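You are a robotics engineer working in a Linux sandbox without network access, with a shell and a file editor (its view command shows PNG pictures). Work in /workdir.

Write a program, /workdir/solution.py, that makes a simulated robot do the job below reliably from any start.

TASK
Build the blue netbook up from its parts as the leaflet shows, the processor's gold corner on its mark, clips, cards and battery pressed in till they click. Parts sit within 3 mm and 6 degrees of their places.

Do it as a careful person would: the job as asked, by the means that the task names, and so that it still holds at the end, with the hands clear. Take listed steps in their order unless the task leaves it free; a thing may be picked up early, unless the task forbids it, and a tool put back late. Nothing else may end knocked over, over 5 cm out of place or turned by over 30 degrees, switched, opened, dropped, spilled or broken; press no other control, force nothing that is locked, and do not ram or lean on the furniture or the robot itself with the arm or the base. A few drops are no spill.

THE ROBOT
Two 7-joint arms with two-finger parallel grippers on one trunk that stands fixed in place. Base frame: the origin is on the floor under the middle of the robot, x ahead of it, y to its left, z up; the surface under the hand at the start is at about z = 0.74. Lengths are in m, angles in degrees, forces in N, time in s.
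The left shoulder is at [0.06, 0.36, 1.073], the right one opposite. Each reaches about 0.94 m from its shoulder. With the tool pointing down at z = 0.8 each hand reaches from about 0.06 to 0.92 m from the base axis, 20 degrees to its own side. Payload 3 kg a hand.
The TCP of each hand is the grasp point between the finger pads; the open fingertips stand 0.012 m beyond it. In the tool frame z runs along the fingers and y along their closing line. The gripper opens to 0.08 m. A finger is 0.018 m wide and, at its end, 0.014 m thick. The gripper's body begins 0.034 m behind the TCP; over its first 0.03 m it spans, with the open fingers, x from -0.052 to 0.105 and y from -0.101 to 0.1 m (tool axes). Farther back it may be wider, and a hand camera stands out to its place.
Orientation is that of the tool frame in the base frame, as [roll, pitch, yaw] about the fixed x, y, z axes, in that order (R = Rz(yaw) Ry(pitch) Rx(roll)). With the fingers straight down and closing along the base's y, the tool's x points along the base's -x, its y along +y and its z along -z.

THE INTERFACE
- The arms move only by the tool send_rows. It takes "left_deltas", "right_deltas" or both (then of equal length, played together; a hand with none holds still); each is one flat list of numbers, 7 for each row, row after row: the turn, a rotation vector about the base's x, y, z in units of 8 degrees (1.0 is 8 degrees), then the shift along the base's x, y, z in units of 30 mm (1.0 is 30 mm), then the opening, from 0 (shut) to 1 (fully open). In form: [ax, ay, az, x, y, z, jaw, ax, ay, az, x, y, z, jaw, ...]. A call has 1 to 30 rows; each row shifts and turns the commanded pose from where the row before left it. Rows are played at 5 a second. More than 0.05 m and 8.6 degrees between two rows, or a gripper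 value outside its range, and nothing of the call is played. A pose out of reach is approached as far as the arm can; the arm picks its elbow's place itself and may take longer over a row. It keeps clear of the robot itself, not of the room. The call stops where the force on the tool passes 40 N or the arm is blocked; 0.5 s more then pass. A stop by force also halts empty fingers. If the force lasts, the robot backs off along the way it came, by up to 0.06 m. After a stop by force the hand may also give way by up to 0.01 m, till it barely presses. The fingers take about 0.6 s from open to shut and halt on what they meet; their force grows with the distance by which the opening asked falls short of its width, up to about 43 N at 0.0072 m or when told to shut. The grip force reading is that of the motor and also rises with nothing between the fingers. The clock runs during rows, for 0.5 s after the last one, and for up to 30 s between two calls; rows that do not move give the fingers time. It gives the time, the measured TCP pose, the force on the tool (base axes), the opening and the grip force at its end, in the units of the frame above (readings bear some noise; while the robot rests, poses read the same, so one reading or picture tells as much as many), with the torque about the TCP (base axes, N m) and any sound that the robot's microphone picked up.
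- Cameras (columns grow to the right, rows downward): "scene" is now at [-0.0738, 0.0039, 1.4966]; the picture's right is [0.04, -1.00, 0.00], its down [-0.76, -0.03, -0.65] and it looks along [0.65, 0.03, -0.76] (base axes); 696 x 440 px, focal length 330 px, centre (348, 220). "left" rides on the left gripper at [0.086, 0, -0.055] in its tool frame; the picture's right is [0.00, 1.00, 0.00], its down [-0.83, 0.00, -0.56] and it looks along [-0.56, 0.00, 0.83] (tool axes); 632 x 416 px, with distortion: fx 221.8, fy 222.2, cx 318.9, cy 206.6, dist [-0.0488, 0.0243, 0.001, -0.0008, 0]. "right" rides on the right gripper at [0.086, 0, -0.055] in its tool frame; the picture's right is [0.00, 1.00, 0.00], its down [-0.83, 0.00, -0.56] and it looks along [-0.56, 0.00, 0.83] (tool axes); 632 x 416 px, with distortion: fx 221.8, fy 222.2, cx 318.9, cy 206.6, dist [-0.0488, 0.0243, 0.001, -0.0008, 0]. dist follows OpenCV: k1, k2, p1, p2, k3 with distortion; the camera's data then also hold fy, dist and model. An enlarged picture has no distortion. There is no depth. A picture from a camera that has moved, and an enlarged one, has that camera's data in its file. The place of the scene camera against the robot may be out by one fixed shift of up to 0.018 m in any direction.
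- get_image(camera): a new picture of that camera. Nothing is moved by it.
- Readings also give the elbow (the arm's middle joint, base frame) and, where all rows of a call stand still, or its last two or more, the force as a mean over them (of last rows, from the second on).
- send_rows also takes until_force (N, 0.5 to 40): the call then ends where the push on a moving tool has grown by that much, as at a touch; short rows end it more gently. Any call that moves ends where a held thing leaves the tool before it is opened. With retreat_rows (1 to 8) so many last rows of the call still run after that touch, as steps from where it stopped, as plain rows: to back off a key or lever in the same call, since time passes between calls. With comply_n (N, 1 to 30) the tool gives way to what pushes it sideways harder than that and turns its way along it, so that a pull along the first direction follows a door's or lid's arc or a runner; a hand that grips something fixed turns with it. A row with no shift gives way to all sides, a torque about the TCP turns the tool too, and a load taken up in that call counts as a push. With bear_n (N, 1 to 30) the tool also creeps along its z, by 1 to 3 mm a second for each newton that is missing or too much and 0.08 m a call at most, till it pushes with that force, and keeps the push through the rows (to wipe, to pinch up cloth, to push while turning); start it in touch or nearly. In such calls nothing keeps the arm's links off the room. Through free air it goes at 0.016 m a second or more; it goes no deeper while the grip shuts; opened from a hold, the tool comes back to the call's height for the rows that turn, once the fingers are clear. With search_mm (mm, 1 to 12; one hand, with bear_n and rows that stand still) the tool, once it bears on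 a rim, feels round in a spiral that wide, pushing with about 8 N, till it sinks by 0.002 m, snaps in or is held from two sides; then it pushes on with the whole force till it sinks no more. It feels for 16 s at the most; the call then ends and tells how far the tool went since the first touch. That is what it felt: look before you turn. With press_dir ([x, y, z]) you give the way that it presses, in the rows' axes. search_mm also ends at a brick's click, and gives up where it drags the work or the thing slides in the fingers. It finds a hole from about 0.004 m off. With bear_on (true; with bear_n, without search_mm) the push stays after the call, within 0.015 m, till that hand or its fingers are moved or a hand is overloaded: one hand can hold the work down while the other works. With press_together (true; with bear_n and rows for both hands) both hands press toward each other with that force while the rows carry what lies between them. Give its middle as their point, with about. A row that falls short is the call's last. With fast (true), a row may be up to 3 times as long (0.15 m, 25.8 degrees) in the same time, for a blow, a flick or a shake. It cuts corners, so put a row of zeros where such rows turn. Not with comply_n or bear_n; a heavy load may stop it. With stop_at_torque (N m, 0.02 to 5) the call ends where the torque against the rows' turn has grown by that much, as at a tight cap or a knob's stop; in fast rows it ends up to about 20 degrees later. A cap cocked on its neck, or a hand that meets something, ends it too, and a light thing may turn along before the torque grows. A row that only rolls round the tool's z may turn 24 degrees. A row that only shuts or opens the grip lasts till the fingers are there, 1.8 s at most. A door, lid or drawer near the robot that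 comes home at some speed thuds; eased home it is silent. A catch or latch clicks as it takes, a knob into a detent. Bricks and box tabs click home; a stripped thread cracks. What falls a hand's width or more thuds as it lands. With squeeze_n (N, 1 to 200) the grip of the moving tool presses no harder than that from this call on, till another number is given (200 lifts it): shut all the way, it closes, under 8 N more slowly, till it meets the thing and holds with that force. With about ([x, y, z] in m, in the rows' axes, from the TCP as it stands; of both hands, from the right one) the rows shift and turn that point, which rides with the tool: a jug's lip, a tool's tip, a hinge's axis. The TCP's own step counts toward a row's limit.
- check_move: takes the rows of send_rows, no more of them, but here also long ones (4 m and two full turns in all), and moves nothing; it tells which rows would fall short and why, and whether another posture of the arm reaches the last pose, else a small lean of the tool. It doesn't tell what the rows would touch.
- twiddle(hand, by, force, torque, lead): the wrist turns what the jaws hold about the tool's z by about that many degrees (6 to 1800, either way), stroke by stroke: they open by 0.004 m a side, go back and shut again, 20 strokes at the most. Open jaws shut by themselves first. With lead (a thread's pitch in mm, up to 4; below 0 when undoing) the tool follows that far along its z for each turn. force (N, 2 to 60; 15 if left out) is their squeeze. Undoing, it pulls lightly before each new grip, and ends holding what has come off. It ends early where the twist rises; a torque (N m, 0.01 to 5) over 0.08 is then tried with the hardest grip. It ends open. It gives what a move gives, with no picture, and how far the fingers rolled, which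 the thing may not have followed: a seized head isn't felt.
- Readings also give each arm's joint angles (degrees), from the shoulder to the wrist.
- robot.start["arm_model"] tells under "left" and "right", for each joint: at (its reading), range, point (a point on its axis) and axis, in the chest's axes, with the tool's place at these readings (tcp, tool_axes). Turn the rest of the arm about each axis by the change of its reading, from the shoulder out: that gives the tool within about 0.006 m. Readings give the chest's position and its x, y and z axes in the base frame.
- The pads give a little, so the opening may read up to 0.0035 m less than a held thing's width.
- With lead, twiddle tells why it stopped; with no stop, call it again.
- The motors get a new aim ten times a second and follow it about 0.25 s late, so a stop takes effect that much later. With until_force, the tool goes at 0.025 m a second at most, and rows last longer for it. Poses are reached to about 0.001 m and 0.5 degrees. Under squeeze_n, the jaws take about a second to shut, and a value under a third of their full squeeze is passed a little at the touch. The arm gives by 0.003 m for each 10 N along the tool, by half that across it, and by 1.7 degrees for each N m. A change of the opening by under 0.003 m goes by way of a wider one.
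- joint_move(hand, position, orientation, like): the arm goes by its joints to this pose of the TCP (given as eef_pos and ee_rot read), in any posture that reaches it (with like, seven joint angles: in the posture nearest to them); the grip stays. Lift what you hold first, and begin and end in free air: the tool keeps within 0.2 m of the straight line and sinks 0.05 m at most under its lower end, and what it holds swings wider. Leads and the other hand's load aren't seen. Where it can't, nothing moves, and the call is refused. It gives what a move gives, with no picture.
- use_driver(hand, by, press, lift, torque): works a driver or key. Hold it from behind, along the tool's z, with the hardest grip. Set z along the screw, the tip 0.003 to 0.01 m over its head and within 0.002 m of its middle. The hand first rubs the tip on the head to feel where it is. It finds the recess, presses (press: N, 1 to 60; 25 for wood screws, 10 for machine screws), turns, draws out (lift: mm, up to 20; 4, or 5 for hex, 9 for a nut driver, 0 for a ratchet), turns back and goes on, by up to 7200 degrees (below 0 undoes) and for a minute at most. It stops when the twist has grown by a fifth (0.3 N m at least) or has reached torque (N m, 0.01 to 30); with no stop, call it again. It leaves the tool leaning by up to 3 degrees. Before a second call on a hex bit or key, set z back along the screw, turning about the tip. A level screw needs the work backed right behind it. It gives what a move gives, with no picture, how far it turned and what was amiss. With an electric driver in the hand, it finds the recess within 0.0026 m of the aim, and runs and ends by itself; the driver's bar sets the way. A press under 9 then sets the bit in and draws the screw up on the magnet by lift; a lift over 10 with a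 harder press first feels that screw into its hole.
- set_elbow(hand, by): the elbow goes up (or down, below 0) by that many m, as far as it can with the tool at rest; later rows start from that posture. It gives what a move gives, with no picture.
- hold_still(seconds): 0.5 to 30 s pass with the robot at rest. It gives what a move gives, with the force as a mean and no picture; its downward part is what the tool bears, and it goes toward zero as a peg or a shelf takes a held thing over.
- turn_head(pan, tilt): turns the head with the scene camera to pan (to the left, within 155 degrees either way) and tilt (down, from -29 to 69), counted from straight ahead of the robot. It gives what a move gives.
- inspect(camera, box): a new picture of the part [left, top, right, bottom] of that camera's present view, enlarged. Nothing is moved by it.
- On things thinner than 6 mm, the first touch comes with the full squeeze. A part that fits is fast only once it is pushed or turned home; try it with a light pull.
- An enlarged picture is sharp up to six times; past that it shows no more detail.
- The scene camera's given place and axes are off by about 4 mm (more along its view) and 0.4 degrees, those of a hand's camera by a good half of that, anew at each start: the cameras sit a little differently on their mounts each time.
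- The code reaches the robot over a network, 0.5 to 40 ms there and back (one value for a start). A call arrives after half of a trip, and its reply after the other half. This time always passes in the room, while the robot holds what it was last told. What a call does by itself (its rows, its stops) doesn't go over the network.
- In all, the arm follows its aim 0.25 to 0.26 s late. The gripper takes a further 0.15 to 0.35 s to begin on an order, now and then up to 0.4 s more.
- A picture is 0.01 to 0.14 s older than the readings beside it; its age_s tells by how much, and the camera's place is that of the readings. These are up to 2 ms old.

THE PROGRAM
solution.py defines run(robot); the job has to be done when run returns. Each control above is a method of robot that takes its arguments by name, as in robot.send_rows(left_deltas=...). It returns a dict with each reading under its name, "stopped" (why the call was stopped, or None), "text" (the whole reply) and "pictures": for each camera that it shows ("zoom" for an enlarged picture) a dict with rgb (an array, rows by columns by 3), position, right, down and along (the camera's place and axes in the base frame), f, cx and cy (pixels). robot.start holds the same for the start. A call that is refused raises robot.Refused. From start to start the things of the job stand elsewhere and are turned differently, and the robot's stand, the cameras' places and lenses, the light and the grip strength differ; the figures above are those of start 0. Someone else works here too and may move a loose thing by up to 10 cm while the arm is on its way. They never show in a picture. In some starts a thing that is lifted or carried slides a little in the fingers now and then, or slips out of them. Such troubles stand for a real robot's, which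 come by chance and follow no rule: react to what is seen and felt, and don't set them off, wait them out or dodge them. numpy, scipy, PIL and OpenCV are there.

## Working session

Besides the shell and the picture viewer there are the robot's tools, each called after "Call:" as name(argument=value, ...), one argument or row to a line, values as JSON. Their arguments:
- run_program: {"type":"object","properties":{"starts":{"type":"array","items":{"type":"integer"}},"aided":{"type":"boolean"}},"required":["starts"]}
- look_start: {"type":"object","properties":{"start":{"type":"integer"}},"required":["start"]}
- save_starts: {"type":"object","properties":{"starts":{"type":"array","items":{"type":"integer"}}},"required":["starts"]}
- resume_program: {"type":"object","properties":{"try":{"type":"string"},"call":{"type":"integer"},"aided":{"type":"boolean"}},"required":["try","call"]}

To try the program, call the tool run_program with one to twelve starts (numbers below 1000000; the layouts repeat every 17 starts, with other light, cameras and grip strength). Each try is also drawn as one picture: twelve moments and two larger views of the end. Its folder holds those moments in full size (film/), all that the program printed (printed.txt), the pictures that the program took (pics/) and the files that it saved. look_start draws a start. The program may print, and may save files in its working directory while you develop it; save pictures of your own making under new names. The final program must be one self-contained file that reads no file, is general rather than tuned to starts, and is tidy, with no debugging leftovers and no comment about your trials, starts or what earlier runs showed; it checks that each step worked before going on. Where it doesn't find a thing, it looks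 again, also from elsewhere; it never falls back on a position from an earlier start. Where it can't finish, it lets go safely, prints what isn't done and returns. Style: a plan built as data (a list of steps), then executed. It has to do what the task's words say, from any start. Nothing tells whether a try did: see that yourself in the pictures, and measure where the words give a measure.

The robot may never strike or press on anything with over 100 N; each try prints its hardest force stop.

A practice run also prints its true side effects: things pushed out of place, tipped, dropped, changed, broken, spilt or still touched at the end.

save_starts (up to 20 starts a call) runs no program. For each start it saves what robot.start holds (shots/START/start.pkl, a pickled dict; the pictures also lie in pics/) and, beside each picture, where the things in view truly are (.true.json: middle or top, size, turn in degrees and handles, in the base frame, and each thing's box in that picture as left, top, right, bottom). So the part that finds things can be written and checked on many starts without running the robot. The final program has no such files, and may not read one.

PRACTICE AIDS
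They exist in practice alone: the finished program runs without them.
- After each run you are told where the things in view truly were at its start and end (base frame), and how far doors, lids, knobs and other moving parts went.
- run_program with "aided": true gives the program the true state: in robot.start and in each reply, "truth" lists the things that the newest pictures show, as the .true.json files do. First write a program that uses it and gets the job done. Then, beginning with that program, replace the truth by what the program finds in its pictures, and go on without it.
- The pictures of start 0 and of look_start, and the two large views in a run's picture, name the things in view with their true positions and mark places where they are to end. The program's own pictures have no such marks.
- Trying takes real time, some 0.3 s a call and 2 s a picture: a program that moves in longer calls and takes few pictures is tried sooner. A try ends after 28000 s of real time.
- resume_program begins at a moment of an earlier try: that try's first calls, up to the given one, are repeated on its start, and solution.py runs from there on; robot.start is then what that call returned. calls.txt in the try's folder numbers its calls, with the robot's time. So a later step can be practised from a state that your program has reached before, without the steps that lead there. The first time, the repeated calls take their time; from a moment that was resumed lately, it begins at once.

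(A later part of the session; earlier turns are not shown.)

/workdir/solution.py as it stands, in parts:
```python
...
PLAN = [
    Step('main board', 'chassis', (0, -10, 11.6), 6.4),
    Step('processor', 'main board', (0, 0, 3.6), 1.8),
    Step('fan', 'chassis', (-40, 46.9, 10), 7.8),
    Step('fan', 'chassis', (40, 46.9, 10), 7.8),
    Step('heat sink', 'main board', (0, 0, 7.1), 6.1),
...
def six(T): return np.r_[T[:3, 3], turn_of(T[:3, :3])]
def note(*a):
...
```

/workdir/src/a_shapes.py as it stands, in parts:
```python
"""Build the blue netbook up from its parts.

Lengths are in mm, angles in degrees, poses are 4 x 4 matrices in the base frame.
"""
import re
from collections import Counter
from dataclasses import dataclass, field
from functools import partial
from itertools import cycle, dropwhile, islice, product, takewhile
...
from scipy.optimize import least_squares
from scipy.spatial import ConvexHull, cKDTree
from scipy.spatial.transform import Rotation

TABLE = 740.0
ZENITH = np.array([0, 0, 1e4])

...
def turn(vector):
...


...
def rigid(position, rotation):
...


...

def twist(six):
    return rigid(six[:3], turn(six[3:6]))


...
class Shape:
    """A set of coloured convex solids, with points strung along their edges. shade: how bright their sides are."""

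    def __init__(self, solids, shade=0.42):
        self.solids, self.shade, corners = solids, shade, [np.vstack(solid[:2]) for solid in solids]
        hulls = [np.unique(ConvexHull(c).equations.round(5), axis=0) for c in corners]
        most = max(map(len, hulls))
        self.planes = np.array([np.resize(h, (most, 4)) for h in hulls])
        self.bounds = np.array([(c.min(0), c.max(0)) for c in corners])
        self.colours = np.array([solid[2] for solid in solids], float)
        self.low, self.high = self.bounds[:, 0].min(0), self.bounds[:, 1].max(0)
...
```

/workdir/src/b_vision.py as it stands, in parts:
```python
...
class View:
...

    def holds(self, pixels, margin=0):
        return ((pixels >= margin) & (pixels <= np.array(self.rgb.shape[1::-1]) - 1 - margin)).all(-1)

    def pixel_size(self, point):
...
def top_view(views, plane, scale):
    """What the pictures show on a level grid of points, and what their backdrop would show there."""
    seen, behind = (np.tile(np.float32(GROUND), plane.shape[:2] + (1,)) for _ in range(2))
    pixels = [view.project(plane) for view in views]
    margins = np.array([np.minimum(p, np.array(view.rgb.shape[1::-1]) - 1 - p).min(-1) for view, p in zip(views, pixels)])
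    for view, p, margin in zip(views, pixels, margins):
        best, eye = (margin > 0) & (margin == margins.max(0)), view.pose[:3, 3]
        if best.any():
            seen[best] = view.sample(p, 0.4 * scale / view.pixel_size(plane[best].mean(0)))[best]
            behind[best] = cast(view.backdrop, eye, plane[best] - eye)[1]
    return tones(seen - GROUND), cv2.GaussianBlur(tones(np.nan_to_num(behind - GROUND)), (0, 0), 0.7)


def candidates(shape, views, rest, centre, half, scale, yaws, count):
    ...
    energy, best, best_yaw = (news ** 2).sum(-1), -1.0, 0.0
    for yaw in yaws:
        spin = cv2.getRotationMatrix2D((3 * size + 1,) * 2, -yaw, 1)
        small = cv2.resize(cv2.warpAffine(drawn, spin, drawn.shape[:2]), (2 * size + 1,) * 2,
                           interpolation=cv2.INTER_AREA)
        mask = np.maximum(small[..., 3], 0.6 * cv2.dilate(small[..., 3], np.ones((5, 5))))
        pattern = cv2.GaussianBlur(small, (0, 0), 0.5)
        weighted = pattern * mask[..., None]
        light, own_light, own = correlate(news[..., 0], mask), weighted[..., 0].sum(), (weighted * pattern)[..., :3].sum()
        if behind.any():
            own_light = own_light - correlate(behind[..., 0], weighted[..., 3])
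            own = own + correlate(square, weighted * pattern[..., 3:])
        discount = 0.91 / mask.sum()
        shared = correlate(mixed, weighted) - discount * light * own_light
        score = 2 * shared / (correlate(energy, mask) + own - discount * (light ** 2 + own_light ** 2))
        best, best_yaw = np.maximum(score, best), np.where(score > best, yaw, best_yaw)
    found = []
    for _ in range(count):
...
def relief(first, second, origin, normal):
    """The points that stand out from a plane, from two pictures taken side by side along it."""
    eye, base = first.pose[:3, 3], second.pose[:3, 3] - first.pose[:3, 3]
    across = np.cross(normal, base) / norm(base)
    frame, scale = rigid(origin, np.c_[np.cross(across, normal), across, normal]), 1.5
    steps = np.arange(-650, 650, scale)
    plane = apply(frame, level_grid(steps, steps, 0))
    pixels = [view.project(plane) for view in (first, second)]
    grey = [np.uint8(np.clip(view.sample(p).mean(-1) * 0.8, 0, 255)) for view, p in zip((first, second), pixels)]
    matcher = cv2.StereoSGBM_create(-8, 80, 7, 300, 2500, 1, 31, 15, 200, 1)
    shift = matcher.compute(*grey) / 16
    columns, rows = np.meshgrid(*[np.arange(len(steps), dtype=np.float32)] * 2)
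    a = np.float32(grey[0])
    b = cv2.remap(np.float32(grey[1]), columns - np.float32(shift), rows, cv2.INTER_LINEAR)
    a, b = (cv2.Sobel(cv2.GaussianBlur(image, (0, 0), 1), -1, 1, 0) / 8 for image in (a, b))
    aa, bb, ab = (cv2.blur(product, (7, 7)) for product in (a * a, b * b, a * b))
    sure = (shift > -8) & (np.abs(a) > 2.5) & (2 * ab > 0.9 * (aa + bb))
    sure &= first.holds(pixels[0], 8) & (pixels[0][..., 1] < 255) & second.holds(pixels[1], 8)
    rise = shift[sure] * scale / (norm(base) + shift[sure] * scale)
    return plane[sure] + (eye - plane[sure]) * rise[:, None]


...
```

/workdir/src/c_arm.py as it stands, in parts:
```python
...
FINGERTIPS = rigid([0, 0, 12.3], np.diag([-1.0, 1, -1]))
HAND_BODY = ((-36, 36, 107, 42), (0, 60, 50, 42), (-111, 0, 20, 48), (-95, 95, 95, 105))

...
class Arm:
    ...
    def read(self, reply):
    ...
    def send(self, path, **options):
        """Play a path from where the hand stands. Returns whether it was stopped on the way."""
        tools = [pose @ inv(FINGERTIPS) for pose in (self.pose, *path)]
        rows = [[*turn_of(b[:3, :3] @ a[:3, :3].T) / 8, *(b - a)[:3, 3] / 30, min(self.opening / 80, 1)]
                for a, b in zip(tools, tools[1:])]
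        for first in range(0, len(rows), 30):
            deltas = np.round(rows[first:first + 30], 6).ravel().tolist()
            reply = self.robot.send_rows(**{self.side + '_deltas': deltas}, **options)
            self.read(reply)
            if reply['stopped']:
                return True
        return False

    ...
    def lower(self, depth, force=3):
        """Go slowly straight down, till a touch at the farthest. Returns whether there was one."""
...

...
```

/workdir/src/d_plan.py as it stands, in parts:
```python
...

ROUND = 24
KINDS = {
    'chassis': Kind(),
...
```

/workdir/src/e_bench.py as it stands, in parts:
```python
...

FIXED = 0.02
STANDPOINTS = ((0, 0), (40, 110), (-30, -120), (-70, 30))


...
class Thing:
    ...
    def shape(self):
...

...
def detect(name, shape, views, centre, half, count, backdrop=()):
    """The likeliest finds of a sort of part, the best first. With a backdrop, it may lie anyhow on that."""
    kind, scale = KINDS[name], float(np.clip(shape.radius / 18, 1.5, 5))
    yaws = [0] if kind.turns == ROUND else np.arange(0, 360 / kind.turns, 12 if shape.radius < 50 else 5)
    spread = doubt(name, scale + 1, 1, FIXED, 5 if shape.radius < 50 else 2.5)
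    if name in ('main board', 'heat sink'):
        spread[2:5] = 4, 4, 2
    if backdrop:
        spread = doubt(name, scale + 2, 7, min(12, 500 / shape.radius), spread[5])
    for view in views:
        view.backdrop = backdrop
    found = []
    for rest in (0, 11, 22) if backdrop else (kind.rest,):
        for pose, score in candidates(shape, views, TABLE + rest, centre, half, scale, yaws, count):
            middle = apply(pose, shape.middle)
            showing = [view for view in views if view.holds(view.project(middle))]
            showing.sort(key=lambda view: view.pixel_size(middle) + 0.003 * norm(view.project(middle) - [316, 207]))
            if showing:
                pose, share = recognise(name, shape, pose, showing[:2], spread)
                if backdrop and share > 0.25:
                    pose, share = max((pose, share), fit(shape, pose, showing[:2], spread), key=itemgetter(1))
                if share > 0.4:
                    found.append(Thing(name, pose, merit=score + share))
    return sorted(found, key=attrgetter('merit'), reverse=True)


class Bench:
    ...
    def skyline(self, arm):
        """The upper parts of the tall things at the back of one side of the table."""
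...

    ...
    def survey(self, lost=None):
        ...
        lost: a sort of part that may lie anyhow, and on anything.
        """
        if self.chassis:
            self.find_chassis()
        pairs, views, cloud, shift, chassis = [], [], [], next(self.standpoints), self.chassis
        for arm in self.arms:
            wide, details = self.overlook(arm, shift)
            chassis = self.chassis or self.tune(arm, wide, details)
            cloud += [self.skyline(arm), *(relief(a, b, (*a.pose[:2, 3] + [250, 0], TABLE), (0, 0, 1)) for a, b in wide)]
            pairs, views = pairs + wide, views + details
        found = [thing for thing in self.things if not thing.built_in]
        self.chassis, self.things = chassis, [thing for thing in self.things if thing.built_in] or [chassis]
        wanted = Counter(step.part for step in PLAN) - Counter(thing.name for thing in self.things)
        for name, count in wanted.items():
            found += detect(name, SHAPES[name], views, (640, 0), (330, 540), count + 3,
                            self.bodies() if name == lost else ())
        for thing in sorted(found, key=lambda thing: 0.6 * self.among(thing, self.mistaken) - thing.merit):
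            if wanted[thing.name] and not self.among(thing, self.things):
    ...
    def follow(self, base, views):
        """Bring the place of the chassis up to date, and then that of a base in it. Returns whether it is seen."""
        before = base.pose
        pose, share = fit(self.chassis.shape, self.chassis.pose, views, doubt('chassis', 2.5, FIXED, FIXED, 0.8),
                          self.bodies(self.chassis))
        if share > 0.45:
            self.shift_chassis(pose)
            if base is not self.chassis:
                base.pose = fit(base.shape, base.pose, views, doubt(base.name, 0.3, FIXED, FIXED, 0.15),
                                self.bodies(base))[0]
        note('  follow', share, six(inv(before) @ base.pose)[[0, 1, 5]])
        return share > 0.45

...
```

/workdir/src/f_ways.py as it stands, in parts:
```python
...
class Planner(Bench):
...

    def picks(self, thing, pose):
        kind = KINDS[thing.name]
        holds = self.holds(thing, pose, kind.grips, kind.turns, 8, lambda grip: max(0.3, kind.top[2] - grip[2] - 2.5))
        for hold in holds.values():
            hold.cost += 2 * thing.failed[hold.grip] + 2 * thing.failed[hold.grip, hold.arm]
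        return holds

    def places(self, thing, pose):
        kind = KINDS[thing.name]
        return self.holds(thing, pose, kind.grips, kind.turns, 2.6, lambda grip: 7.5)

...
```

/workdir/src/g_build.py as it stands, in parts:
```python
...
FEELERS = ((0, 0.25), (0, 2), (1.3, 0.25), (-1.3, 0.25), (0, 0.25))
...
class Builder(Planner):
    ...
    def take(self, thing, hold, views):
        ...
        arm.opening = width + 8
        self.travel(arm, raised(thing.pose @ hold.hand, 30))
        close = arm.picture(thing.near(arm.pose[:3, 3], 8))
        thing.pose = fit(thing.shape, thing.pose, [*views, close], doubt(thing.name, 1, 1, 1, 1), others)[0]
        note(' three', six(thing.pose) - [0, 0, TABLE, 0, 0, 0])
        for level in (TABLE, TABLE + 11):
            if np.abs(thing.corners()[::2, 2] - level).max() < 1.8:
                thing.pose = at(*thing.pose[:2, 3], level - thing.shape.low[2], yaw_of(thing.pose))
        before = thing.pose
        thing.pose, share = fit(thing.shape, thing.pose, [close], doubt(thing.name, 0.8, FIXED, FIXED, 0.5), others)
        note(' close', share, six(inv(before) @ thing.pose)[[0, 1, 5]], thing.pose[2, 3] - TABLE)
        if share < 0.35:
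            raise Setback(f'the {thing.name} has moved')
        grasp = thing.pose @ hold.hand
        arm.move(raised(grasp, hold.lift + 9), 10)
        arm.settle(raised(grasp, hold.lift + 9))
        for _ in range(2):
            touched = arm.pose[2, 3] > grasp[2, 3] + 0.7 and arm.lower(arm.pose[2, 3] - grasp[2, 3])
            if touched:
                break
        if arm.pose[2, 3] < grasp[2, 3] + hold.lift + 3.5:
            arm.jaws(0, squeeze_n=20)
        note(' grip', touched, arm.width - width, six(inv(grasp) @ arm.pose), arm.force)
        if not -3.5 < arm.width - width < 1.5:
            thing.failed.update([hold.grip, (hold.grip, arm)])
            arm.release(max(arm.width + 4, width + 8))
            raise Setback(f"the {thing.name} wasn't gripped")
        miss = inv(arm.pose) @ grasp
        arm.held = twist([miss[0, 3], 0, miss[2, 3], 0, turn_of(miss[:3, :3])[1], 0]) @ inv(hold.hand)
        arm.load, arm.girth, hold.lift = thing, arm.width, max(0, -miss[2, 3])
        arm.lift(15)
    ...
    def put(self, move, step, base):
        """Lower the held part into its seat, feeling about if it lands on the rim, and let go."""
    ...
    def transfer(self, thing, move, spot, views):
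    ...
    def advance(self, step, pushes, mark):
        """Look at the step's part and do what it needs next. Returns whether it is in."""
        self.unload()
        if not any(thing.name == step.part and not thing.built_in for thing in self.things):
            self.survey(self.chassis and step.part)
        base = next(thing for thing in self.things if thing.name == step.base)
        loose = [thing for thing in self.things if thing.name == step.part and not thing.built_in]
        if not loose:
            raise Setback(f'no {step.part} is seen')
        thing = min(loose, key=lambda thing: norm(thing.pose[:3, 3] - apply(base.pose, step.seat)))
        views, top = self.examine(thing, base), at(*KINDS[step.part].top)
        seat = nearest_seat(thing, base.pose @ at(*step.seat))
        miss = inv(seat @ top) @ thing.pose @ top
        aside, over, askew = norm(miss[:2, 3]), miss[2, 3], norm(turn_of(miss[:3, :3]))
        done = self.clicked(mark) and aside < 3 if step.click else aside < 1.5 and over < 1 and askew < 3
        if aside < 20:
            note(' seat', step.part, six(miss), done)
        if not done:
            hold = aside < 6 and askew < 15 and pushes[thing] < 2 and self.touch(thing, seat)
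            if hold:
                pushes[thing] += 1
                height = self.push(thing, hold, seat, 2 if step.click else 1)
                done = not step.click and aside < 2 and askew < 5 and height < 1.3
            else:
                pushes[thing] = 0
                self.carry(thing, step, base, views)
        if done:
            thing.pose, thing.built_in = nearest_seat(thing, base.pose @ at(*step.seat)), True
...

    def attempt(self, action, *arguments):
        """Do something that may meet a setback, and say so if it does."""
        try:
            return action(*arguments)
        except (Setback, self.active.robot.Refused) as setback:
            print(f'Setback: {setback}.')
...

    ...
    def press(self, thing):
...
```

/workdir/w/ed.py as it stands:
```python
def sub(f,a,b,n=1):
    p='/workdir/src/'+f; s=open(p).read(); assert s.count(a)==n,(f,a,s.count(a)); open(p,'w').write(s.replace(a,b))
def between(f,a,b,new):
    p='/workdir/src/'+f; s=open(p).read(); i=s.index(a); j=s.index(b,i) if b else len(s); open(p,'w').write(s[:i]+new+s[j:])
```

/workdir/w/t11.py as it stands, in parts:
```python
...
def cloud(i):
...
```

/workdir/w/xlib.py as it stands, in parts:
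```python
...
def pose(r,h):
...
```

```bash
cd /workdir && python3 - <<'E'
import sys; sys.path.insert(0,'w')
from ed import *
sub('a_shapes.py','''"""Build the blue netbook up from its parts.

Lengths''','''"""Build the blue netbook up from its parts.

PLAN lists the leaflet's steps. The hand cameras survey the table, and each part is found by fitting the edges of its
shape to the pictures. For each step the robot looks at the part, does what it needs next (carry it, lay it down for
another grip, slide it or press it) and looks again, till the part is seen in its seat and, if it has a latch, has been
heard to click.

Lengths''')
sub('a_shapes.py','''def twist(six):
    return rigid(six[:3], turn(six[3:6]))''','''def twist(change):
    """The pose of a shift (three numbers) and a rotation vector (three more)."""
    return rigid(change[:3], turn(change[3:6]))''')
sub('a_shapes.py','''    """A set of coloured convex solids, with points strung along their edges. shade: how bright their sides are."""
''','''    """A set of coloured convex solids. shade: how bright their sides are.

    points, tangents: strung along their edges. surface: those points, and more all over their tops.
    """
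''')
sub('c_arm.py','Returns whether it was stopped on the way.','Returns whether something in its way stopped it.')
sub('c_arm.py','''            if reply['stopped']:
                return True
''','''            if reply['stopped']:
                return 'left the tool' not in reply['stopped']
''')
sub('b_vision.py','''    margins = np.array([np.minimum(p, np.array(view.rgb.shape[1::-1]) - 1 - p).min(-1) for view, p in zip(views, pixels)])
''','''    margins = np.array([view.margin(p) for view, p in zip(views, pixels)])
''')
sub('b_vision.py','''    def holds(self, pixels, margin=0):
        return ((pixels >= margin) & (pixels <= np.array(self.rgb.shape[1::-1]) - 1 - margin)).all(-1)
''','''    def margin(self, pixels):
        """How far inside the picture the pixels lie."""
        return np.minimum(pixels, np.array(self.rgb.shape[1::-1]) - 1 - pixels).min(-1)

    def holds(self, pixels, margin=0):
        return self.margin(pixels) >= margin
''')
sub('b_vision.py','''        light, own_light, own = correlate(news[..., 0], mask), weighted[..., 0].sum(), (weighted * pattern)[..., :3].sum()
''','''        light, own_light = correlate(news[..., 0], mask), weighted[..., 0].sum()
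        own = (weighted * pattern)[..., :3].sum()
''')
sub('b_vision.py','''cv2.blur(product, (7, 7)) for product in (a * a, b * b, a * b))''','''cv2.blur(image, (7, 7)) for image in (a * a, b * b, a * b))''')
sub('e_bench.py','''            cloud += [self.skyline(arm), *(relief(a, b, (*a.pose[:2, 3] + [250, 0], TABLE), (0, 0, 1)) for a, b in wide)]
''','''            cloud.append(self.skyline(arm))
            cloud += [relief(a, b, (*a.pose[:2, 3] + [250, 0], TABLE), (0, 0, 1)) for a, b in wide]
''')
sub('e_bench.py','''        before = base.pose
''','''        before = base.pose  # dev
''')
sub('g_build.py','''        before = thing.pose
''','''        before = thing.pose  # dev
''')
sub('g_build.py','''        if aside < 20:
            note(' seat',''','''        if aside < 20:  # dev
            note(' seat',''')
sub('g_build.py','''        """Do something that may meet a setback, and say so if it does."""''','''        """Do something that may meet a setback, and say so if it does. A fit with too little to go on is one too."""''')
sub('g_build.py','except (Setback, self.active.robot.Refused) as','except (Setback, ValueError, self.active.robot.Refused) as')
E
cat > final.sh <<'E'
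#!/bin/bash
cd /workdir; cat src/[a-y]_*.py | grep -v -E '^\s*note\(|# dev$' > solution.py
python3 - <<'P'
import ast,re
s=open('/workdir/solution.py').read(); t=ast.parse(s)
print(len(s.splitlines()),'lines; longest',max(map(len,s.splitlines())),'; note/six:',re.findall(r'\b(?:note|six)\(',s))
used={n.id for n in ast.walk(t) if isinstance(n,ast.Name) and isinstance(n.ctx,ast.Load)}|{n.attr for n in ast.walk(t) if isinstance(n,ast.Attribute) and isinstance(n.ctx,ast.Load)}
for n in ast.walk(t):
    if isinstance(n,(ast.FunctionDef,ast.ClassDef)) and n.name not in used and n.name not in('run','__init__'): print('unused def',n.name)
    if isinstance(n,(ast.Import,ast.ImportFrom)):
        for a in n.names:
            if (a.asname or a.name) not in used: print('unused import',a.name)
    if isinstance(n,ast.FunctionDef):
        ld={m.id for m in ast.walk(n) if isinstance(m,ast.Name) and isinstance(m.ctx,ast.Load)}
        st={m.id for m in ast.walk(n) if isinstance(m,ast.Name) and isinstance(m.ctx,ast.Store)}|{a.arg for a in n.args.args}
        if st-ld-{'_','self'}: print('unused in',n.name,st-ld-{'_','self'})
    if isinstance(n,ast.Attribute) and isinstance(n.ctx,ast.Store) and n.attr not in used: print('unused attr',n.attr)
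for n in t.body:
    if isinstance(n,ast.Assign):
        for m in ast.walk(n):
            if isinstance(m,ast.Name) and isinstance(m.ctx,ast.Store) and m.id not in used: print('unused global',m.id)
import builtins
defined={n.id for n in ast.walk(t) if isinstance(n,ast.Name) and isinstance(n.ctx,ast.Store)}|{n.name for n in ast.walk(t) if isinstance(n,(ast.FunctionDef,ast.ClassDef,ast.ExceptHandler))}|{a.arg for a in ast.walk(t) if isinstance(a,ast.arg)}|{(a.asname or a.name) for a in ast.walk(t) if isinstance(a,ast.alias)}|set(dir(builtins))
print('undefined',{n.id for n in ast.walk(t) if isinstance(n,ast.Name)}-defined)
P
E
chmod +x final.sh; ./final.sh; sed -n '/^# -* building/,$p' solution.py
```

```text
1497 lines; longest 120 ; note/six: []
unused import cKDTree
undefined set()
# ---------------------------------------------------------------- building

TRIES = 14
FEELERS = ((0, 0.25), (0, 2), (1.3, 0.25), (-1.3, 0.25), (0, 0.25))


def nearest_seat(thing, seat):
    """The seat, in that turn of it which the part fits and is closest to."""
    yaw, turns = yaw_of(inv(seat) @ thing.pose), KINDS[thing.name].turns
    return seat @ at(yaw=yaw if turns == ROUND else round(yaw * turns / 360) * 360 / turns)


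class Builder(Planner):
    """Takes the parts and puts them in."""

    def clicked(self, mark):
        """Whether a latch has taken since that many sounds had been heard, and has not let go again."""
        return self.sounds[mark:][-1:] == ['snap']

    def take(self, thing, hold, views):
        """Grip a part and lift it."""
        arm, width, others = hold.arm, hold.grip[4], self.bodies(thing)
        arm.opening = width + 8
        self.travel(arm, raised(thing.pose @ hold.hand, 30))
        close = arm.picture(thing.near(arm.pose[:3, 3], 8))
        thing.pose = fit(thing.shape, thing.pose, [*views, close], doubt(thing.name, 1, 1, 1, 1), others)[0]
        for level in (TABLE, TABLE + 11):
            if np.abs(thing.corners()[::2, 2] - level).max() < 1.8:
                thing.pose = at(*thing.pose[:2, 3], level - thing.shape.low[2], yaw_of(thing.pose))
        thing.pose, share = fit(thing.shape, thing.pose, [close], doubt(thing.name, 0.8, FIXED, FIXED, 0.5), others)
        if share < 0.35:
            raise Setback(f'the {thing.name} has moved')
        grasp = thing.pose @ hold.hand
        arm.move(raised(grasp, hold.lift + 9), 10)
        arm.settle(raised(grasp, hold.lift + 9))
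        for _ in range(2):
            touched = arm.pose[2, 3] > grasp[2, 3] + 0.7 and arm.lower(arm.pose[2, 3] - grasp[2, 3])
            if touched:
                break
        if arm.pose[2, 3] < grasp[2, 3] + hold.lift + 3.5:
            arm.jaws(0, squeeze_n=20)
        if not -3.5 < arm.width - width < 1.5:
            thing.failed.update([hold.grip, (hold.grip, arm)])
            arm.release(max(arm.width + 4, width + 8))
            raise Setback(f"the {thing.name} wasn't gripped")
        miss = inv(arm.pose) @ grasp
        arm.held = twist([miss[0, 3], 0, miss[2, 3], 0, turn_of(miss[:3, :3])[1], 0]) @ inv(hold.hand)
        arm.load, arm.girth, hold.lift = thing, arm.width, max(0, -miss[2, 3])
        arm.lift(15)

    def aim(self, arm, base, gripped, slide):
        """Measure where the base is, and how the part sits in the fingers. slide: how far it may have slid across."""
        thing = arm.load
        views = [arm.picture(self.chassis.corners()), arm.picture(thing.near(arm.pose[:3, 3], 10))]
        pose = arm.pose @ gripped
        for spread in ((slide, 0.3, 2, 0.4, 4, 0.6), (slide / 2, 0.2, 0.7, 0.3, 1.5, 0.4)):
            spread = np.multiply(spread, doubt(thing.name, 1, 1, 1, 1))
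            pose, share = fit(thing.shape, pose, views, spread, self.bodies(thing), levelled(arm.pose))
        if share > 0.4:
            thing.pose, arm.held = pose, inv(arm.pose) @ pose
        return self.follow(base, views)

    def put(self, move, step, base):
        """Lower the held part into its seat, feeling about if it lands on the rim, and let go."""
        arm, thing, gripped = move.pick.arm, move.pick.arm.load, move.pick.arm.held
        place, drop = at(*step.seat) @ move.place.hand @ inv(move.pick.hand), max(0, move.place.lift - move.pick.lift)
        hover = max(step.rim, drop) + 4

        def goal(height):
            return raised(base.pose @ place @ inv(arm.held), height)

        self.travel(arm, goal(25))
        if not self.aim(arm, base, gripped, 0.25):
            self.find_chassis()
            if not np.isfinite(self.judge(thing, goal(0))(arm, goal(drop), 0)[0]):
                raise Setback('the seat is out of reach now')
            self.travel(arm, goal(25))
            self.aim(arm, base, gripped, 0.25)
        for offset, slide in FEELERS:
            arm.move(goal(hover), 5)
            if not self.aim(arm, base, gripped, slide):
                raise Setback('the chassis has moved')
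            arm.settle(goal(hover) @ at(offset))
            height = hover
            for force in (3, 5, 5):
                arm.lower(height - drop + (2.5 if drop < 1 else 0), force)
                before, height = height, arm.pose[2, 3] - goal(0)[2, 3]
                if height < drop + 1 or height > before - 0.5:
                    break
            if height < max(step.rim - 1.5, drop + 1.3):
                arm.release()
                thing.pose = base.pose @ place
                return
        thing.failed[move.pick.grip] += 1
        arm.release()

    def set_down(self, arm, spot):
        self.travel(arm, raised(spot @ inv(arm.held), 14))
        arm.lower(18)
        arm.release()

    def push(self, thing, hold, goal, press):
        """Put the shut fingertips on a part, slide it to a goal, and press it down there if asked.

        Returns how high its top stands over where it would be at the goal.
        """
        arm, mark = hold.arm, len(self.sounds)
        arm.opening = 0
        self.travel(arm, raised(thing.pose @ hold.hand, 7))
        arm.settle(raised(thing.pose @ hold.hand, 7))
        arm.lower(12)
        shift = at(*goal[:2, 3], 0, yaw_of(goal)) @ inv(at(*thing.pose[:2, 3], 0, yaw_of(thing.pose)))
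        if not self.clicked(mark) and norm(apply(shift, thing.middle) - thing.middle) > 1.2:
            arm.send([arm.pose] * 5 + arm.line(arm.pose, shift @ arm.pose, 1 if press else 3),
                     bear_n=4, press_dir=[0, 0, -1])
            thing.pose = shift @ thing.pose
        for _ in range(press):
            if not self.clicked(mark):
                arm.lower(3, 5)
        height = (arm.pose - goal @ hold.hand)[2, 3] + max(0, arm.force[2]) * 0.3
        arm.lift(30, 10)
        return height

    def transfer(self, thing, move, spot, views):
        self.take(thing, move.pick, views)
        self.set_down(move.pick.arm, spot @ move.place.hand @ inv(move.pick.hand))
        thing.failed.clear()

    def free(self, thing):
        """Slide a part that can't be gripped to where it can, or take away what hinders that."""
        thing.failed.clear()
        slide = self.drag(thing)
        if slide:
            return self.push(thing, *slide, 0)
        other = self.hindrance(thing)
        if other:
            views, picks = self.examine(other, self.chassis), self.picks(other, other.pose)
            _, move, spot = self.relay(other, picks, picks, np.array([400, other.middle[1] / 2]))
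            if move:
                return self.transfer(other, move, spot, views)
        self.survey()
        raise Setback(f"the {thing.name} can't be got at")

    def carry(self, thing, step, base, views):
        """Bring a part to its seat, or else to where that can be done from."""
        picks = {key: hold for key, hold in self.picks(thing, thing.pose).items() if thing.failed[hold.grip] < 2}
        places = self.places(thing, base.pose @ at(*step.seat))
        if not places:
            raise Setback(f"the seat of the {thing.name} can't be reached")
        move, first = best_move(picks, places), None
        if picks and (not move or move.cost > min(hold.cost for hold in places.values()) + 6):
            cost, first, spot = self.relay(thing, picks, places, (thing.middle + self.chassis.middle) / 2)
        if first and (not move or cost + 2 < move.cost):
            self.transfer(thing, first, spot, views)
        elif move:
            self.take(thing, move.pick, views)
            self.put(move, step, base)
        else:
            self.free(thing)

    def unload(self):
        """Lay what the hand still holds on bare table."""
        arm, thing = self.active, self.active.load
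        if thing:
            turns = KINDS[thing.name].turns
            for spot, k in product(islice(self.spots(thing, thing.middle), 60), range(turns)):
                spot = spot @ at(yaw=360 * k / turns)
                if sum(self.judge(thing, spot)(arm, spot @ inv(arm.held), arm.width + 4)) < 7:
                    return self.set_down(arm, spot)
            arm.lower(arm.pose[2, 3] - TABLE)
            arm.release()

    def advance(self, step, pushes, mark):
        """Look at the step's part and do what it needs next. Returns whether it is in."""
        self.unload()
        if not any(thing.name == step.part and not thing.built_in for thing in self.things):
            self.survey(self.chassis and step.part)
        base = next(thing for thing in self.things if thing.name == step.base)
        loose = [thing for thing in self.things if thing.name == step.part and not thing.built_in]
        if not loose:
            raise Setback(f'no {step.part} is seen')
        thing = min(loose, key=lambda thing: norm(thing.pose[:3, 3] - apply(base.pose, step.seat)))
        views, top = self.examine(thing, base), at(*KINDS[step.part].top)
        seat = nearest_seat(thing, base.pose @ at(*step.seat))
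        miss = inv(seat @ top) @ thing.pose @ top
        aside, over, askew = norm(miss[:2, 3]), miss[2, 3], norm(turn_of(miss[:3, :3]))
        done = self.clicked(mark) and aside < 3 if step.click else aside < 1.5 and over < 1 and askew < 3
        if not done:
            hold = aside < 6 and askew < 15 and pushes[thing] < 2 and self.touch(thing, seat)
            if hold:
                pushes[thing] += 1
                height = self.push(thing, hold, seat, 2 if step.click else 1)
                done = not step.click and aside < 2 and askew < 5 and height < 1.3
            else:
                pushes[thing] = 0
                self.carry(thing, step, base, views)
        if done:
            thing.pose, thing.built_in = nearest_seat(thing, base.pose @ at(*step.seat)), True
        return done

    def attempt(self, action, *arguments):
        """Do something that may meet a setback, and say so if it does. A fit with too little to go on is one too."""
        try:
            return action(*arguments)
        except (Setback, ValueError, self.active.robot.Refused) as setback:
            print(f'Setback: {setback}.')
            return None

    def perform(self, step):
        """Go on with a step till it is done. Returns whether it is."""
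        pushes, mark = Counter(), len(self.sounds)
        return any(self.attempt(self.advance, step, pushes, mark) for _ in range(TRIES))

    def press(self, thing):
        self.examine(thing, self.chassis)
        hold = self.touch(thing, thing.pose)
        if hold:
            self.push(thing, hold, thing.pose, 2)

    def secure(self):
        """If a latch has let go since its step, press the parts that click once more. Returns whether all hold."""
        names = {step.part for step in PLAN if step.click}
        parts = [thing for thing in self.things if thing.built_in and thing.name in names]

        def holding():
            return self.sounds.count('snap') - self.sounds.count('pop') >= len(parts)

        for thing in reversed(parts):
            if not holding():
                self.attempt(self.press, thing)
        return holding()


def run(robot):
    builder = Builder(robot)
    undone = [f'the {step.part} is not in' for step in dropwhile(builder.perform, PLAN)]
    builder.attempt(builder.unload)
    if not builder.secure():
        undone.append('a part has come out of its latch')
    for arm in builder.arms:
        builder.attempt(builder.park, arm)
    print(f'Not done: {", ".join(undone)}.' if undone else 'All the parts are in.')
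```

```bash
cd /workdir && python3 - <<'E'
import sys; sys.path.insert(0,'w')
from ed import *
sub('a_shapes.py','import ConvexHull, cKDTree','import ConvexHull')
sub('a_shapes.py','''TABLE = 740.0
''','''TABLE = 740.0  # the height of the table top
TRAY = 11.0  # how far over it the parts on a tray lie
''')
sub('d_plan.py','rest=11','rest=TRAY',7)
sub('e_bench.py','for rest in (0, 11, 22) if','for rest in (0, TRAY, 2 * TRAY) if')
sub('e_bench.py','''FIXED = 0.02
STANDPOINTS = ((0, 0), (40, 110), (-30, -120), (-70, 30))
''','''FIXED = 0.02  # the spread of a coordinate that is known
STANDPOINTS = ((0, 0), (40, 110), (-30, -120), (-70, 30))  # where one survey after another looks from
''')
sub('g_build.py','(TABLE, TABLE + 11)','(TABLE, TABLE + TRAY)')
sub('g_build.py','''TRIES = 14
FEELERS''','''TRIES = 14  # how often a step may look and act

# The tries at a seat: how far to aim aside, and how far the part may have slid in the fingers by then.
FEELERS''')
sub('g_build.py','''            touched = arm.pose[2, 3] > grasp[2, 3] + 0.7 and arm.lower(arm.pose[2, 3] - grasp[2, 3])
            if touched:
                break
''','''            gap = arm.pose[2, 3] - grasp[2, 3]
            if gap <= 0.7 or arm.lower(gap):
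                break
''')
sub('g_build.py',"note(' grip', touched, ","note(' grip', ")
sub('g_build.py','''    def transfer(self, thing, move, spot, views):
''','''    def transfer(self, thing, move, spot, views):
        """Carry a part to a spot on the table."""
''')
sub('g_build.py','''    def press(self, thing):
''','''    def press(self, thing):
        """Press a built-in part down where it is."""
''')
sub('g_build.py','''        """Put the shut fingertips on a part, slide it to a goal, and press it down there if asked.
''','''        """Put the shut fingertips on a part, slide it to a goal, and press it there so many times or till it clicks.
''')
sub('g_build.py','''        """Look at the step's part and do what it needs next. Returns whether it is in."""
''','''        """Look at the step's part and do what it needs next. Returns whether it is in.

        pushes: how often each part has been pushed since it was put. mark: the number of sounds before the step.
        """
''')
sub('c_arm.py','''HAND_BODY = (''','''# The boxes that the gripper's body and camera take up: x from, x to, half y, underside.
HAND_BODY = (''')
sub('d_plan.py','ROUND = 24\n','ROUND = 24  # the turns that are tried for a round part\n')
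sub('f_ways.py','''    def picks(self, thing, pose):
''','''    def picks(self, thing, pose):
        """The holds by which a part can be taken from a pose."""
''')
sub('f_ways.py','''    def places(self, thing, pose):
''','''    def places(self, thing, pose):
        """The holds by which a part can be put at a pose."""
''')
E
./final.sh; ls runs/021_start30 runs/021_start30/film; head -c 600 runs/021_start30/calls.txt; grep -c "snap" runs/021_start30/calls.txt; tail -3 runs/021_start30/calls.txt | cut -c1-200; ls runs/021_start30/pics | tail -4; du -sh runs; df -h /workdir | tail -1
```

```text
1508 lines; longest 120 ; note/six: []
undefined set()
runs/021_start30:
calls.txt
film
film.png
log.pkl
notes.txt
pics
printed.txt
solution.py

runs/021_start30/film:
00_0s.png
01_40s.png
02_82s.png
03_148s.png
04_213s.png
05_311s.png
06_452s.png
07_619s.png
08_850s.png
09_1001s.png
10_1171s.png
11_1323s.png
1 1.9 s joint_move
2 3.8 s send_rows
3 4.8 s hold_still
4 4.9 s inspect
5 4.9 s inspect
6 5.0 s inspect
7 5.9 s send_rows
8 6.9 s hold_still
9 6.9 s inspect
10 8.3 s send_rows
11 9.3 s hold_still
12 9.3 s inspect
13 9.4 s inspect
14 9.4 s inspect
15 10.4 s send_rows
16 11.4 s hold_still
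17 11.4 s inspect
18 18.2 s send_rows
19 19.3 s hold_still
20 19.3 s inspect
21 23.2 s send_rows
22 24.2 s hold_still
23 24.2 s inspect
24 27.4 s send_rows
25 28.4 s hold_still
26 28.4 s inspect
27 32.4 s send_rows
28 33.4 s hold_still
29 33.4 s inspect
30 40.4 s send_rows
31 41.4 s hold_still
32 41.5 s inspect0
939 1317.4 s inspect
940 1321.1 s send_rows
941 1322.9 s joint_move
992_zoom.json
992_zoom.png
993_zoom.json
993_zoom.png
2.5G	runs
/dev/vda        252G  4.0G   78G   5% /
```

Call:
run_program(
  starts=[34,35,36,38,39,42],
)

```text
start 34: the program ran to its end; ended at 1192 s after 843 calls; force stops 0; side effects: none; picture: runs/022_start34/film.png
truly, at the start (base frame, m): blue netbook chassis middle [0.514, 0.105, 0.753], turned -151.0 degrees; green main board middle [0.73, 0.097, 0.758], turned -92.0 degrees; netbook processor middle [0.609, -0.142, 0.753], turned -113.0 degrees; blower fan middle [0.671, 0.388, 0.745], turned 138.0 degrees; blower fan middle [0.636, 0.297, 0.745], turned -97.0 degrees; copper heat sink middle [0.507, 0.366, 0.746], turned 6.0 degrees; purple usb board middle [0.563, -0.248, 0.755], turned -113.0 degrees; yellow clock cell middle [0.586, -0.195, 0.753], turned -113.0 degrees; grey netbook speaker middle [0.72, -0.181, 0.745], turned 168.0 degrees; grey netbook speaker middle [0.822, -0.213, 0.745], turned 136.0 degrees; red retaining clip middle [0.739, -0.138, 0.743], turned 15.0 degrees; red retaining clip middle [0.716, -0.049, 0.743], turned 76.0 degrees; blue memory module middle [0.5, -0.106, 0.753], turned -113.0 degrees; blue memory module middle [0.463, -0.193, 0.753], turned -113.0 degrees; black storage card middle [0.554, -0.126, 0.753], turned -113.0 degrees; red wireless card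 middle [0.518, -0.209, 0.753], turned -113.0 degrees
truly, at the end (base frame, m): blue netbook chassis middle [0.516, 0.105, 0.753], turned -151.0 degrees; green main board middle [0.512, 0.113, 0.758], turned -151.0 degrees; netbook processor middle [0.512, 0.113, 0.757], turned -151.0 degrees; blower fan middle [0.504, 0.045, 0.755], turned -151.0 degrees; blower fan middle [0.574, 0.083, 0.755], turned -151.0 degrees; copper heat sink middle [0.531, 0.079, 0.757], turned -151.0 degrees; purple usb board middle [0.637, 0.099, 0.76], turned -151.0 degrees; yellow clock cell middle [0.622, 0.125, 0.76], turned -54.0 degrees; grey netbook speaker middle [0.576, 0.213, 0.755], turned 29.0 degrees; grey netbook speaker middle [0.392, 0.111, 0.755], turned -151.0 degrees; red retaining clip middle [0.489, 0.101, 0.764], turned 73.0 degrees; red retaining clip middle [0.535, 0.126, 0.764], turned 30.0 degrees; blue memory module middle [0.576, 0.142, 0.758], turned -151.0 degrees; blue memory module middle [0.454, 0.074, 0.758], turned -151.0 degrees; black storage card middle [0.46, -0.002, 0.762], turned -151.0 degrees; red wireless card middle [0.445, 0.025, 0.762], turned -151.0 degrees
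All the parts are in.

start 35: the program ran to its end; ended at 1257 s after 860 calls; force stops 0; side effects: none; picture: runs/022_start35/film.png
truly, at the start (base frame, m): blue netbook chassis middle [0.54, 0.058, 0.753], turned -84.0 degrees; green main board middle [0.753, 0.05, 0.758], turned -88.0 degrees; netbook processor middle [0.612, -0.15, 0.753], turned -65.0 degrees; blower fan middle [0.717, 0.357, 0.745], turned 108.0 degrees; blower fan middle [0.699, 0.22, 0.745], turned -87.0 degrees; copper heat sink middle [0.559, 0.341, 0.75], turned -25.0 degrees; purple usb board middle [0.661, -0.255, 0.755], turned -65.0 degrees; yellow clock cell middle [0.636, -0.202, 0.753], turned -65.0 degrees; grey netbook speaker middle [0.769, -0.244, 0.745], turned -151.0 degrees; grey netbook speaker middle [0.846, -0.266, 0.745], turned 109.0 degrees; red retaining clip middle [0.867, -0.338, 0.743], turned -35.0 degrees; red retaining clip middle [0.758, -0.164, 0.743], turned 83.0 degrees; blue memory module middle [0.513, -0.209, 0.753], turned -65.0 degrees; blue memory module middle [0.553, -0.294, 0.753], turned -65.0 degrees; black storage card middle [0.564, -0.182, 0.753], turned -65.0 degrees; red wireless card middle [0.602, -0.263, 0.753], turned -65.0 degrees
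truly, at the end (base frame, m): blue netbook chassis middle [0.54, 0.061, 0.753], turned -84.0 degrees; green main board middle [0.53, 0.06, 0.758], turned -84.0 degrees; netbook processor middle [0.53, 0.061, 0.757], turned -84.0 degrees; blower fan middle [0.59, 0.026, 0.755], turned -84.0 degrees; blower fan middle [0.582, 0.105, 0.755], turned -84.0 degrees; copper heat sink middle [0.569, 0.064, 0.757], turned -84.0 degrees; purple usb board middle [0.593, 0.17, 0.76], turned -84.0 degrees; yellow clock cell middle [0.562, 0.166, 0.76], turned 61.0 degrees; grey netbook speaker middle [0.463, 0.158, 0.755], turned -84.0 degrees; grey netbook speaker middle [0.485, -0.05, 0.755], turned -84.0 degrees; red retaining clip middle [0.533, 0.034, 0.764], turned 76.0 degrees; red retaining clip middle [0.527, 0.086, 0.764], turned -151.0 degrees; blue memory module middle [0.528, 0.131, 0.758], turned -84.0 degrees; blue memory module middle [0.543, -0.009, 0.758], turned -84.0 degrees; black storage card middle [0.616, -0.033, 0.762], turned -84.0 degrees; red wireless card middle [0.585, -0.036, 0.762], turned -84.0 degrees
Setback: the battery isn't where it was.
All the parts are in.

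start 36: the program ran to its end; ended at 1457 s after 983 calls; force stops 0; side effects: none; picture: runs/022_start36/film.png
truly, at the start (base frame, m): blue netbook chassis middle [0.631, 0.058, 0.753], turned -91.0 degrees; green main board middle [0.795, 0.306, 0.758], turned -90.0 degrees; netbook processor middle [0.658, -0.139, 0.753], turned -87.0 degrees; blower fan middle [0.904, 0.334, 0.745], turned -74.0 degrees; blower fan middle [0.725, 0.275, 0.745], turned -84.0 degrees; copper heat sink middle [0.588, 0.31, 0.746], turned 31.0 degrees; purple usb board middle [0.663, -0.254, 0.755], turned -87.0 degrees; yellow clock cell middle [0.661, -0.197, 0.753], turned -87.0 degrees; grey netbook speaker middle [0.792, -0.195, 0.745], turned -79.0 degrees; grey netbook speaker middle [0.803, -0.109, 0.745], turned -20.0 degrees; red retaining clip middle [0.563, -0.311, 0.743], turned -100.0 degrees; red retaining clip middle [0.452, 0.063, 0.743], turned 15.0 degrees; blue memory module middle [0.545, -0.155, 0.753], turned -87.0 degrees; blue memory module middle [0.549, -0.249, 0.753], turned -87.0 degrees; black storage card middle [0.601, -0.149, 0.753], turned -87.0 degrees; red wireless card middle [0.606, -0.239, 0.753], turned -87.0 degrees
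truly, at the end (base frame, m): blue netbook chassis middle [0.634, 0.062, 0.753], turned -91.0 degrees; green main board middle [0.625, 0.062, 0.758], turned -91.0 degrees; netbook processor middle [0.625, 0.063, 0.757], turned -90.0 degrees; blower fan middle [0.681, 0.022, 0.755], turned -90.0 degrees; blower fan middle [0.681, 0.102, 0.755], turned -91.0 degrees; copper heat sink middle [0.666, 0.062, 0.757], turned -91.0 degrees; purple usb board middle [0.699, 0.164, 0.76], turned -91.0 degrees; yellow clock cell middle [0.669, 0.164, 0.76], turned -73.0 degrees; grey netbook speaker middle [0.567, -0.043, 0.755], turned -91.0 degrees; grey netbook speaker middle [0.569, 0.167, 0.755], turned 89.0 degrees; red retaining clip middle [0.625, 0.036, 0.764], turned 109.0 degrees; red retaining clip middle [0.625, 0.088, 0.764], turned -76.0 degrees; blue memory module middle [0.632, 0.132, 0.758], turned -90.0 degrees; blue memory module middle [0.63, -0.008, 0.758], turned -90.0 degrees; black storage card middle [0.699, -0.04, 0.762], turned -91.0 degrees; red wireless card middle [0.668, -0.04, 0.762], turned -90.0 degrees
Setback: the battery slipped out of the fingers.
Setback: the fan slipped out of the fingers.
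Setback: the wireless card slipped out of the fingers.
All the parts are in.

start 38: the program ran to its end; ended at 2224 s after 1381 calls; force stops 0; side effects: none; picture: runs/022_start38/film.png
truly, at the start (base frame, m): blue netbook chassis middle [0.588, 0.1, 0.753], turned -90.0 degrees; green main board middle [0.746, 0.248, 0.758], turned -97.0 degrees; netbook processor middle [0.659, -0.107, 0.753], turned -100.0 degrees; blower fan middle [0.686, 0.457, 0.745], turned 173.0 degrees; blower fan middle [0.703, 0.292, 0.745], turned -103.0 degrees; copper heat sink middle [0.472, 0.387, 0.745], turned -89.0 degrees; purple usb board middle [0.639, -0.222, 0.755], turned -100.0 degrees; yellow clock cell middle [0.649, -0.165, 0.753], turned -100.0 degrees; grey netbook speaker middle [0.788, -0.119, 0.745], turned 179.0 degrees; grey netbook speaker middle [0.804, -0.267, 0.745], turned -129.0 degrees; red retaining clip middle [0.458, 0.118, 0.743], turned 91.0 degrees; red retaining clip middle [0.85, -0.184, 0.743], turned 126.0 degrees; blue memory module middle [0.545, -0.098, 0.753], turned -100.0 degrees; blue memory module middle [0.529, -0.191, 0.753], turned -100.0 degrees; black storage card middle [0.602, -0.105, 0.753], turned -100.0 degrees; red wireless card middle [0.586, -0.194, 0.753], turned -100.0 degrees
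truly, at the end (base frame, m): blue netbook chassis middle [0.59, 0.104, 0.753], turned -90.0 degrees; green main board middle [0.579, 0.104, 0.758], turned -90.0 degrees; netbook processor middle [0.579, 0.103, 0.757], turned -90.0 degrees; blower fan middle [0.637, 0.065, 0.755], turned -89.0 degrees; blower fan middle [0.637, 0.144, 0.755], turned -91.0 degrees; copper heat sink middle [0.62, 0.105, 0.757], turned -89.0 degrees; purple usb board middle [0.639, -0.222, 0.755], turned -100.0 degrees; yellow clock cell middle [0.649, -0.165, 0.753], turned -100.0 degrees; grey netbook speaker middle [0.788, -0.119, 0.745], turned 179.0 degrees; grey netbook speaker middle [0.804, -0.267, 0.745], turned -129.0 degrees; red retaining clip middle [0.579, 0.13, 0.764], turned 151.0 degrees; red retaining clip middle [0.582, 0.069, 0.761], turned -171.0 degrees; blue memory module middle [0.545, -0.098, 0.753], turned -100.0 degrees; blue memory module middle [0.529, -0.191, 0.753], turned -100.0 degrees; black storage card middle [0.602, -0.105, 0.753], turned -100.0 degrees; red wireless card middle [0.586, -0.194, 0.753], turned -100.0 degrees
Setback: the clip isn't where it was.
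Setback: the clip isn't where it was.
Setback: the clip isn't where it was.
Setback: the clip isn't where it was.
Setback: the clip isn't where it was.
Setback: the clip isn't where it was.
Setback: the clip isn't where it was.
Setback: the clip isn't where it was.
Setback: the clip isn't where it was.
Setback: the clip isn't where it was.
Setback: the clip isn't where it was.
Setback: the clip has moved.
Setback: the clip has moved.
Not done: the clip is not in, the memory module is not in, the memory module is not in, the wireless card is not in, the storage card is not in, the clock cell is not in, the USB board is not in, the speaker is not in, the speaker is not in, the battery is not in.

start 39: the program ran to its end; ended at 1546 s after 952 calls; force stops 0; side effects: none; picture: runs/022_start39/film.png
truly, at the start (base frame, m): blue netbook chassis middle [0.5, 0.038, 0.753], turned -164.0 degrees; green main board middle [0.717, 0.084, 0.754], turned 92.0 degrees; netbook processor middle [0.635, -0.169, 0.753], turned -83.0 degrees; blower fan middle [0.67, 0.396, 0.745], turned -161.0 degrees; blower fan middle [0.664, 0.282, 0.745], turned -61.0 degrees; copper heat sink middle [0.514, 0.331, 0.746], turned -135.0 degrees; purple usb board middle [0.648, -0.284, 0.755], turned -83.0 degrees; yellow clock cell middle [0.641, -0.226, 0.753], turned -83.0 degrees; grey netbook speaker middle [0.726, -0.221, 0.745], turned 23.0 degrees; grey netbook speaker middle [0.832, -0.27, 0.745], turned -10.0 degrees; red retaining clip middle [0.437, -0.123, 0.743], turned 74.0 degrees; red retaining clip middle [0.779, -0.219, 0.743], turned -66.0 degrees; blue memory module middle [0.523, -0.193, 0.753], turned -83.0 degrees; blue memory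 module middle [0.533, -0.286, 0.753], turned -83.0 degrees; black storage card middle [0.579, -0.183, 0.753], turned -83.0 degrees; red wireless card middle [0.589, -0.273, 0.753], turned -83.0 degrees
truly, at the end (base frame, m): blue netbook chassis middle [0.496, 0.01, 0.753], turned -157.0 degrees; green main board middle [0.493, 0.02, 0.758], turned -157.0 degrees; netbook processor middle [0.493, 0.02, 0.757], turned -157.0 degrees; blower fan middle [0.478, -0.048, 0.755], turned -157.0 degrees; blower fan middle [0.551, -0.017, 0.755], turned -157.0 degrees; copper heat sink middle [0.508, -0.017, 0.757], turned -157.0 degrees; purple usb board middle [0.648, -0.284, 0.755], turned -83.0 degrees; yellow clock cell middle [0.641, -0.226, 0.753], turned -83.0 degrees; grey netbook speaker middle [0.726, -0.221, 0.745], turned 23.0 degrees; grey netbook speaker middle [0.832, -0.27, 0.745], turned -10.0 degrees; red retaining clip middle [0.516, 0.03, 0.764], turned 127.0 degrees; red retaining clip middle [0.469, 0.01, 0.764], turned -28.0 degrees; blue memory module middle [0.559, 0.042, 0.758], turned -157.0 degrees; blue memory module middle [0.431, -0.013, 0.758], turned -157.0 degrees; black storage card middle [0.43, -0.13, 0.751], turned -145.0 degrees; red wireless card middle [0.417, -0.061, 0.762], turned -157.0 degrees
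Setback: the processor slipped out of the fingers.
Setback: the storage card slipped out of the fingers.
Setback: the storage card isn't where it was.
Setback: the storage card isn't where it was.
Setback: the storage card isn't where it was.
Setback: the storage card isn't where it was.
Setback: there is no good view of the part.
Setback: there is no good view of the part.
Setback: there is no good view of the part.
Setback: there is no good view of the part.
Setback: there is no good view of the part.
Setback: there is no good view of the part.
Setback: there is no good view of the part.
Not done: the storage card is not in, the clock cell is not in, the USB board is not in, the speaker is not in, the speaker is not in, the battery is not in.

start 42: the program ran to its end; ended at 1641 s after 1090 calls; force stops 0; side effects: none; picture: runs/022_start42/film.png
truly, at the start (base frame, m): blue netbook chassis middle [0.553, 0.11, 0.753], turned -96.0 degrees; green main board middle [0.748, 0.116, 0.758], turned 78.0 degrees; netbook processor middle [0.687, -0.118, 0.753], turned -86.0 degrees; blower fan middle [0.857, 0.384, 0.745], turned 21.0 degrees; blower fan middle [0.666, 0.346, 0.745], turned -95.0 degrees; copper heat sink middle [0.498, 0.376, 0.749], turned -93.0 degrees; purple usb board middle [0.695, -0.234, 0.755], turned -86.0 degrees; yellow clock cell middle [0.691, -0.176, 0.753], turned -86.0 degrees; grey netbook speaker middle [0.822, -0.192, 0.745], turned -73.0 degrees; grey netbook speaker middle [0.749, -0.005, 0.745], turned 174.0 degrees; red retaining clip middle [0.689, -0.065, 0.743], turned 172.0 degrees; blue memory module middle [0.574, -0.138, 0.753], turned -86.0 degrees; blue memory module middle [0.581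, -0.232, 0.753], turned -86.0 degrees; black storage card middle [0.631, -0.131, 0.753], turned -86.0 degrees; red wireless card middle [0.637, -0.22, 0.753], turned -86.0 degrees; slim netbook battery middle [0.759, 0.407, 0.745], turned -84.0 degrees
truly, at the end (base frame, m): blue netbook chassis middle [0.557, 0.108, 0.753], turned -96.0 degrees; green main board middle [0.547, 0.11, 0.758], turned -96.0 degrees; netbook processor middle [0.548, 0.11, 0.757], turned -96.0 degrees; blower fan middle [0.6, 0.064, 0.755], turned -96.0 degrees; blower fan middle [0.608, 0.143, 0.755], turned -96.0 degrees; copper heat sink middle [0.587, 0.105, 0.757], turned -96.0 degrees; purple usb board middle [0.632, 0.203, 0.76], turned -96.0 degrees; yellow clock cell middle [0.603, 0.206, 0.76], turned -63.0 degrees; grey netbook speaker middle [0.48, 0.011, 0.755], turned 84.0 degrees; grey netbook speaker middle [0.503, 0.22, 0.755], turned 84.0 degrees; red retaining clip middle [0.55, 0.136, 0.764], turned 46.0 degrees; red retaining clip middle [0.545, 0.084, 0.764], turned -107.0 degrees; blue memory module middle [0.561, 0.179, 0.758], turned -96.0 degrees; blue memory module middle [0.546, 0.039, 0.758], turned -96.0 degrees; black storage card middle [0.611, 0.001, 0.762], turned -97.0 degrees; red wireless card middle [0.581, 0.004, 0.762], turned -96.0 degrees
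Setback: the fan can't be got at.
Setback: the fan can't be got at.
Setback: the fan can't be got at.
Setback: the fan can't be got at.
All the parts are in.
```

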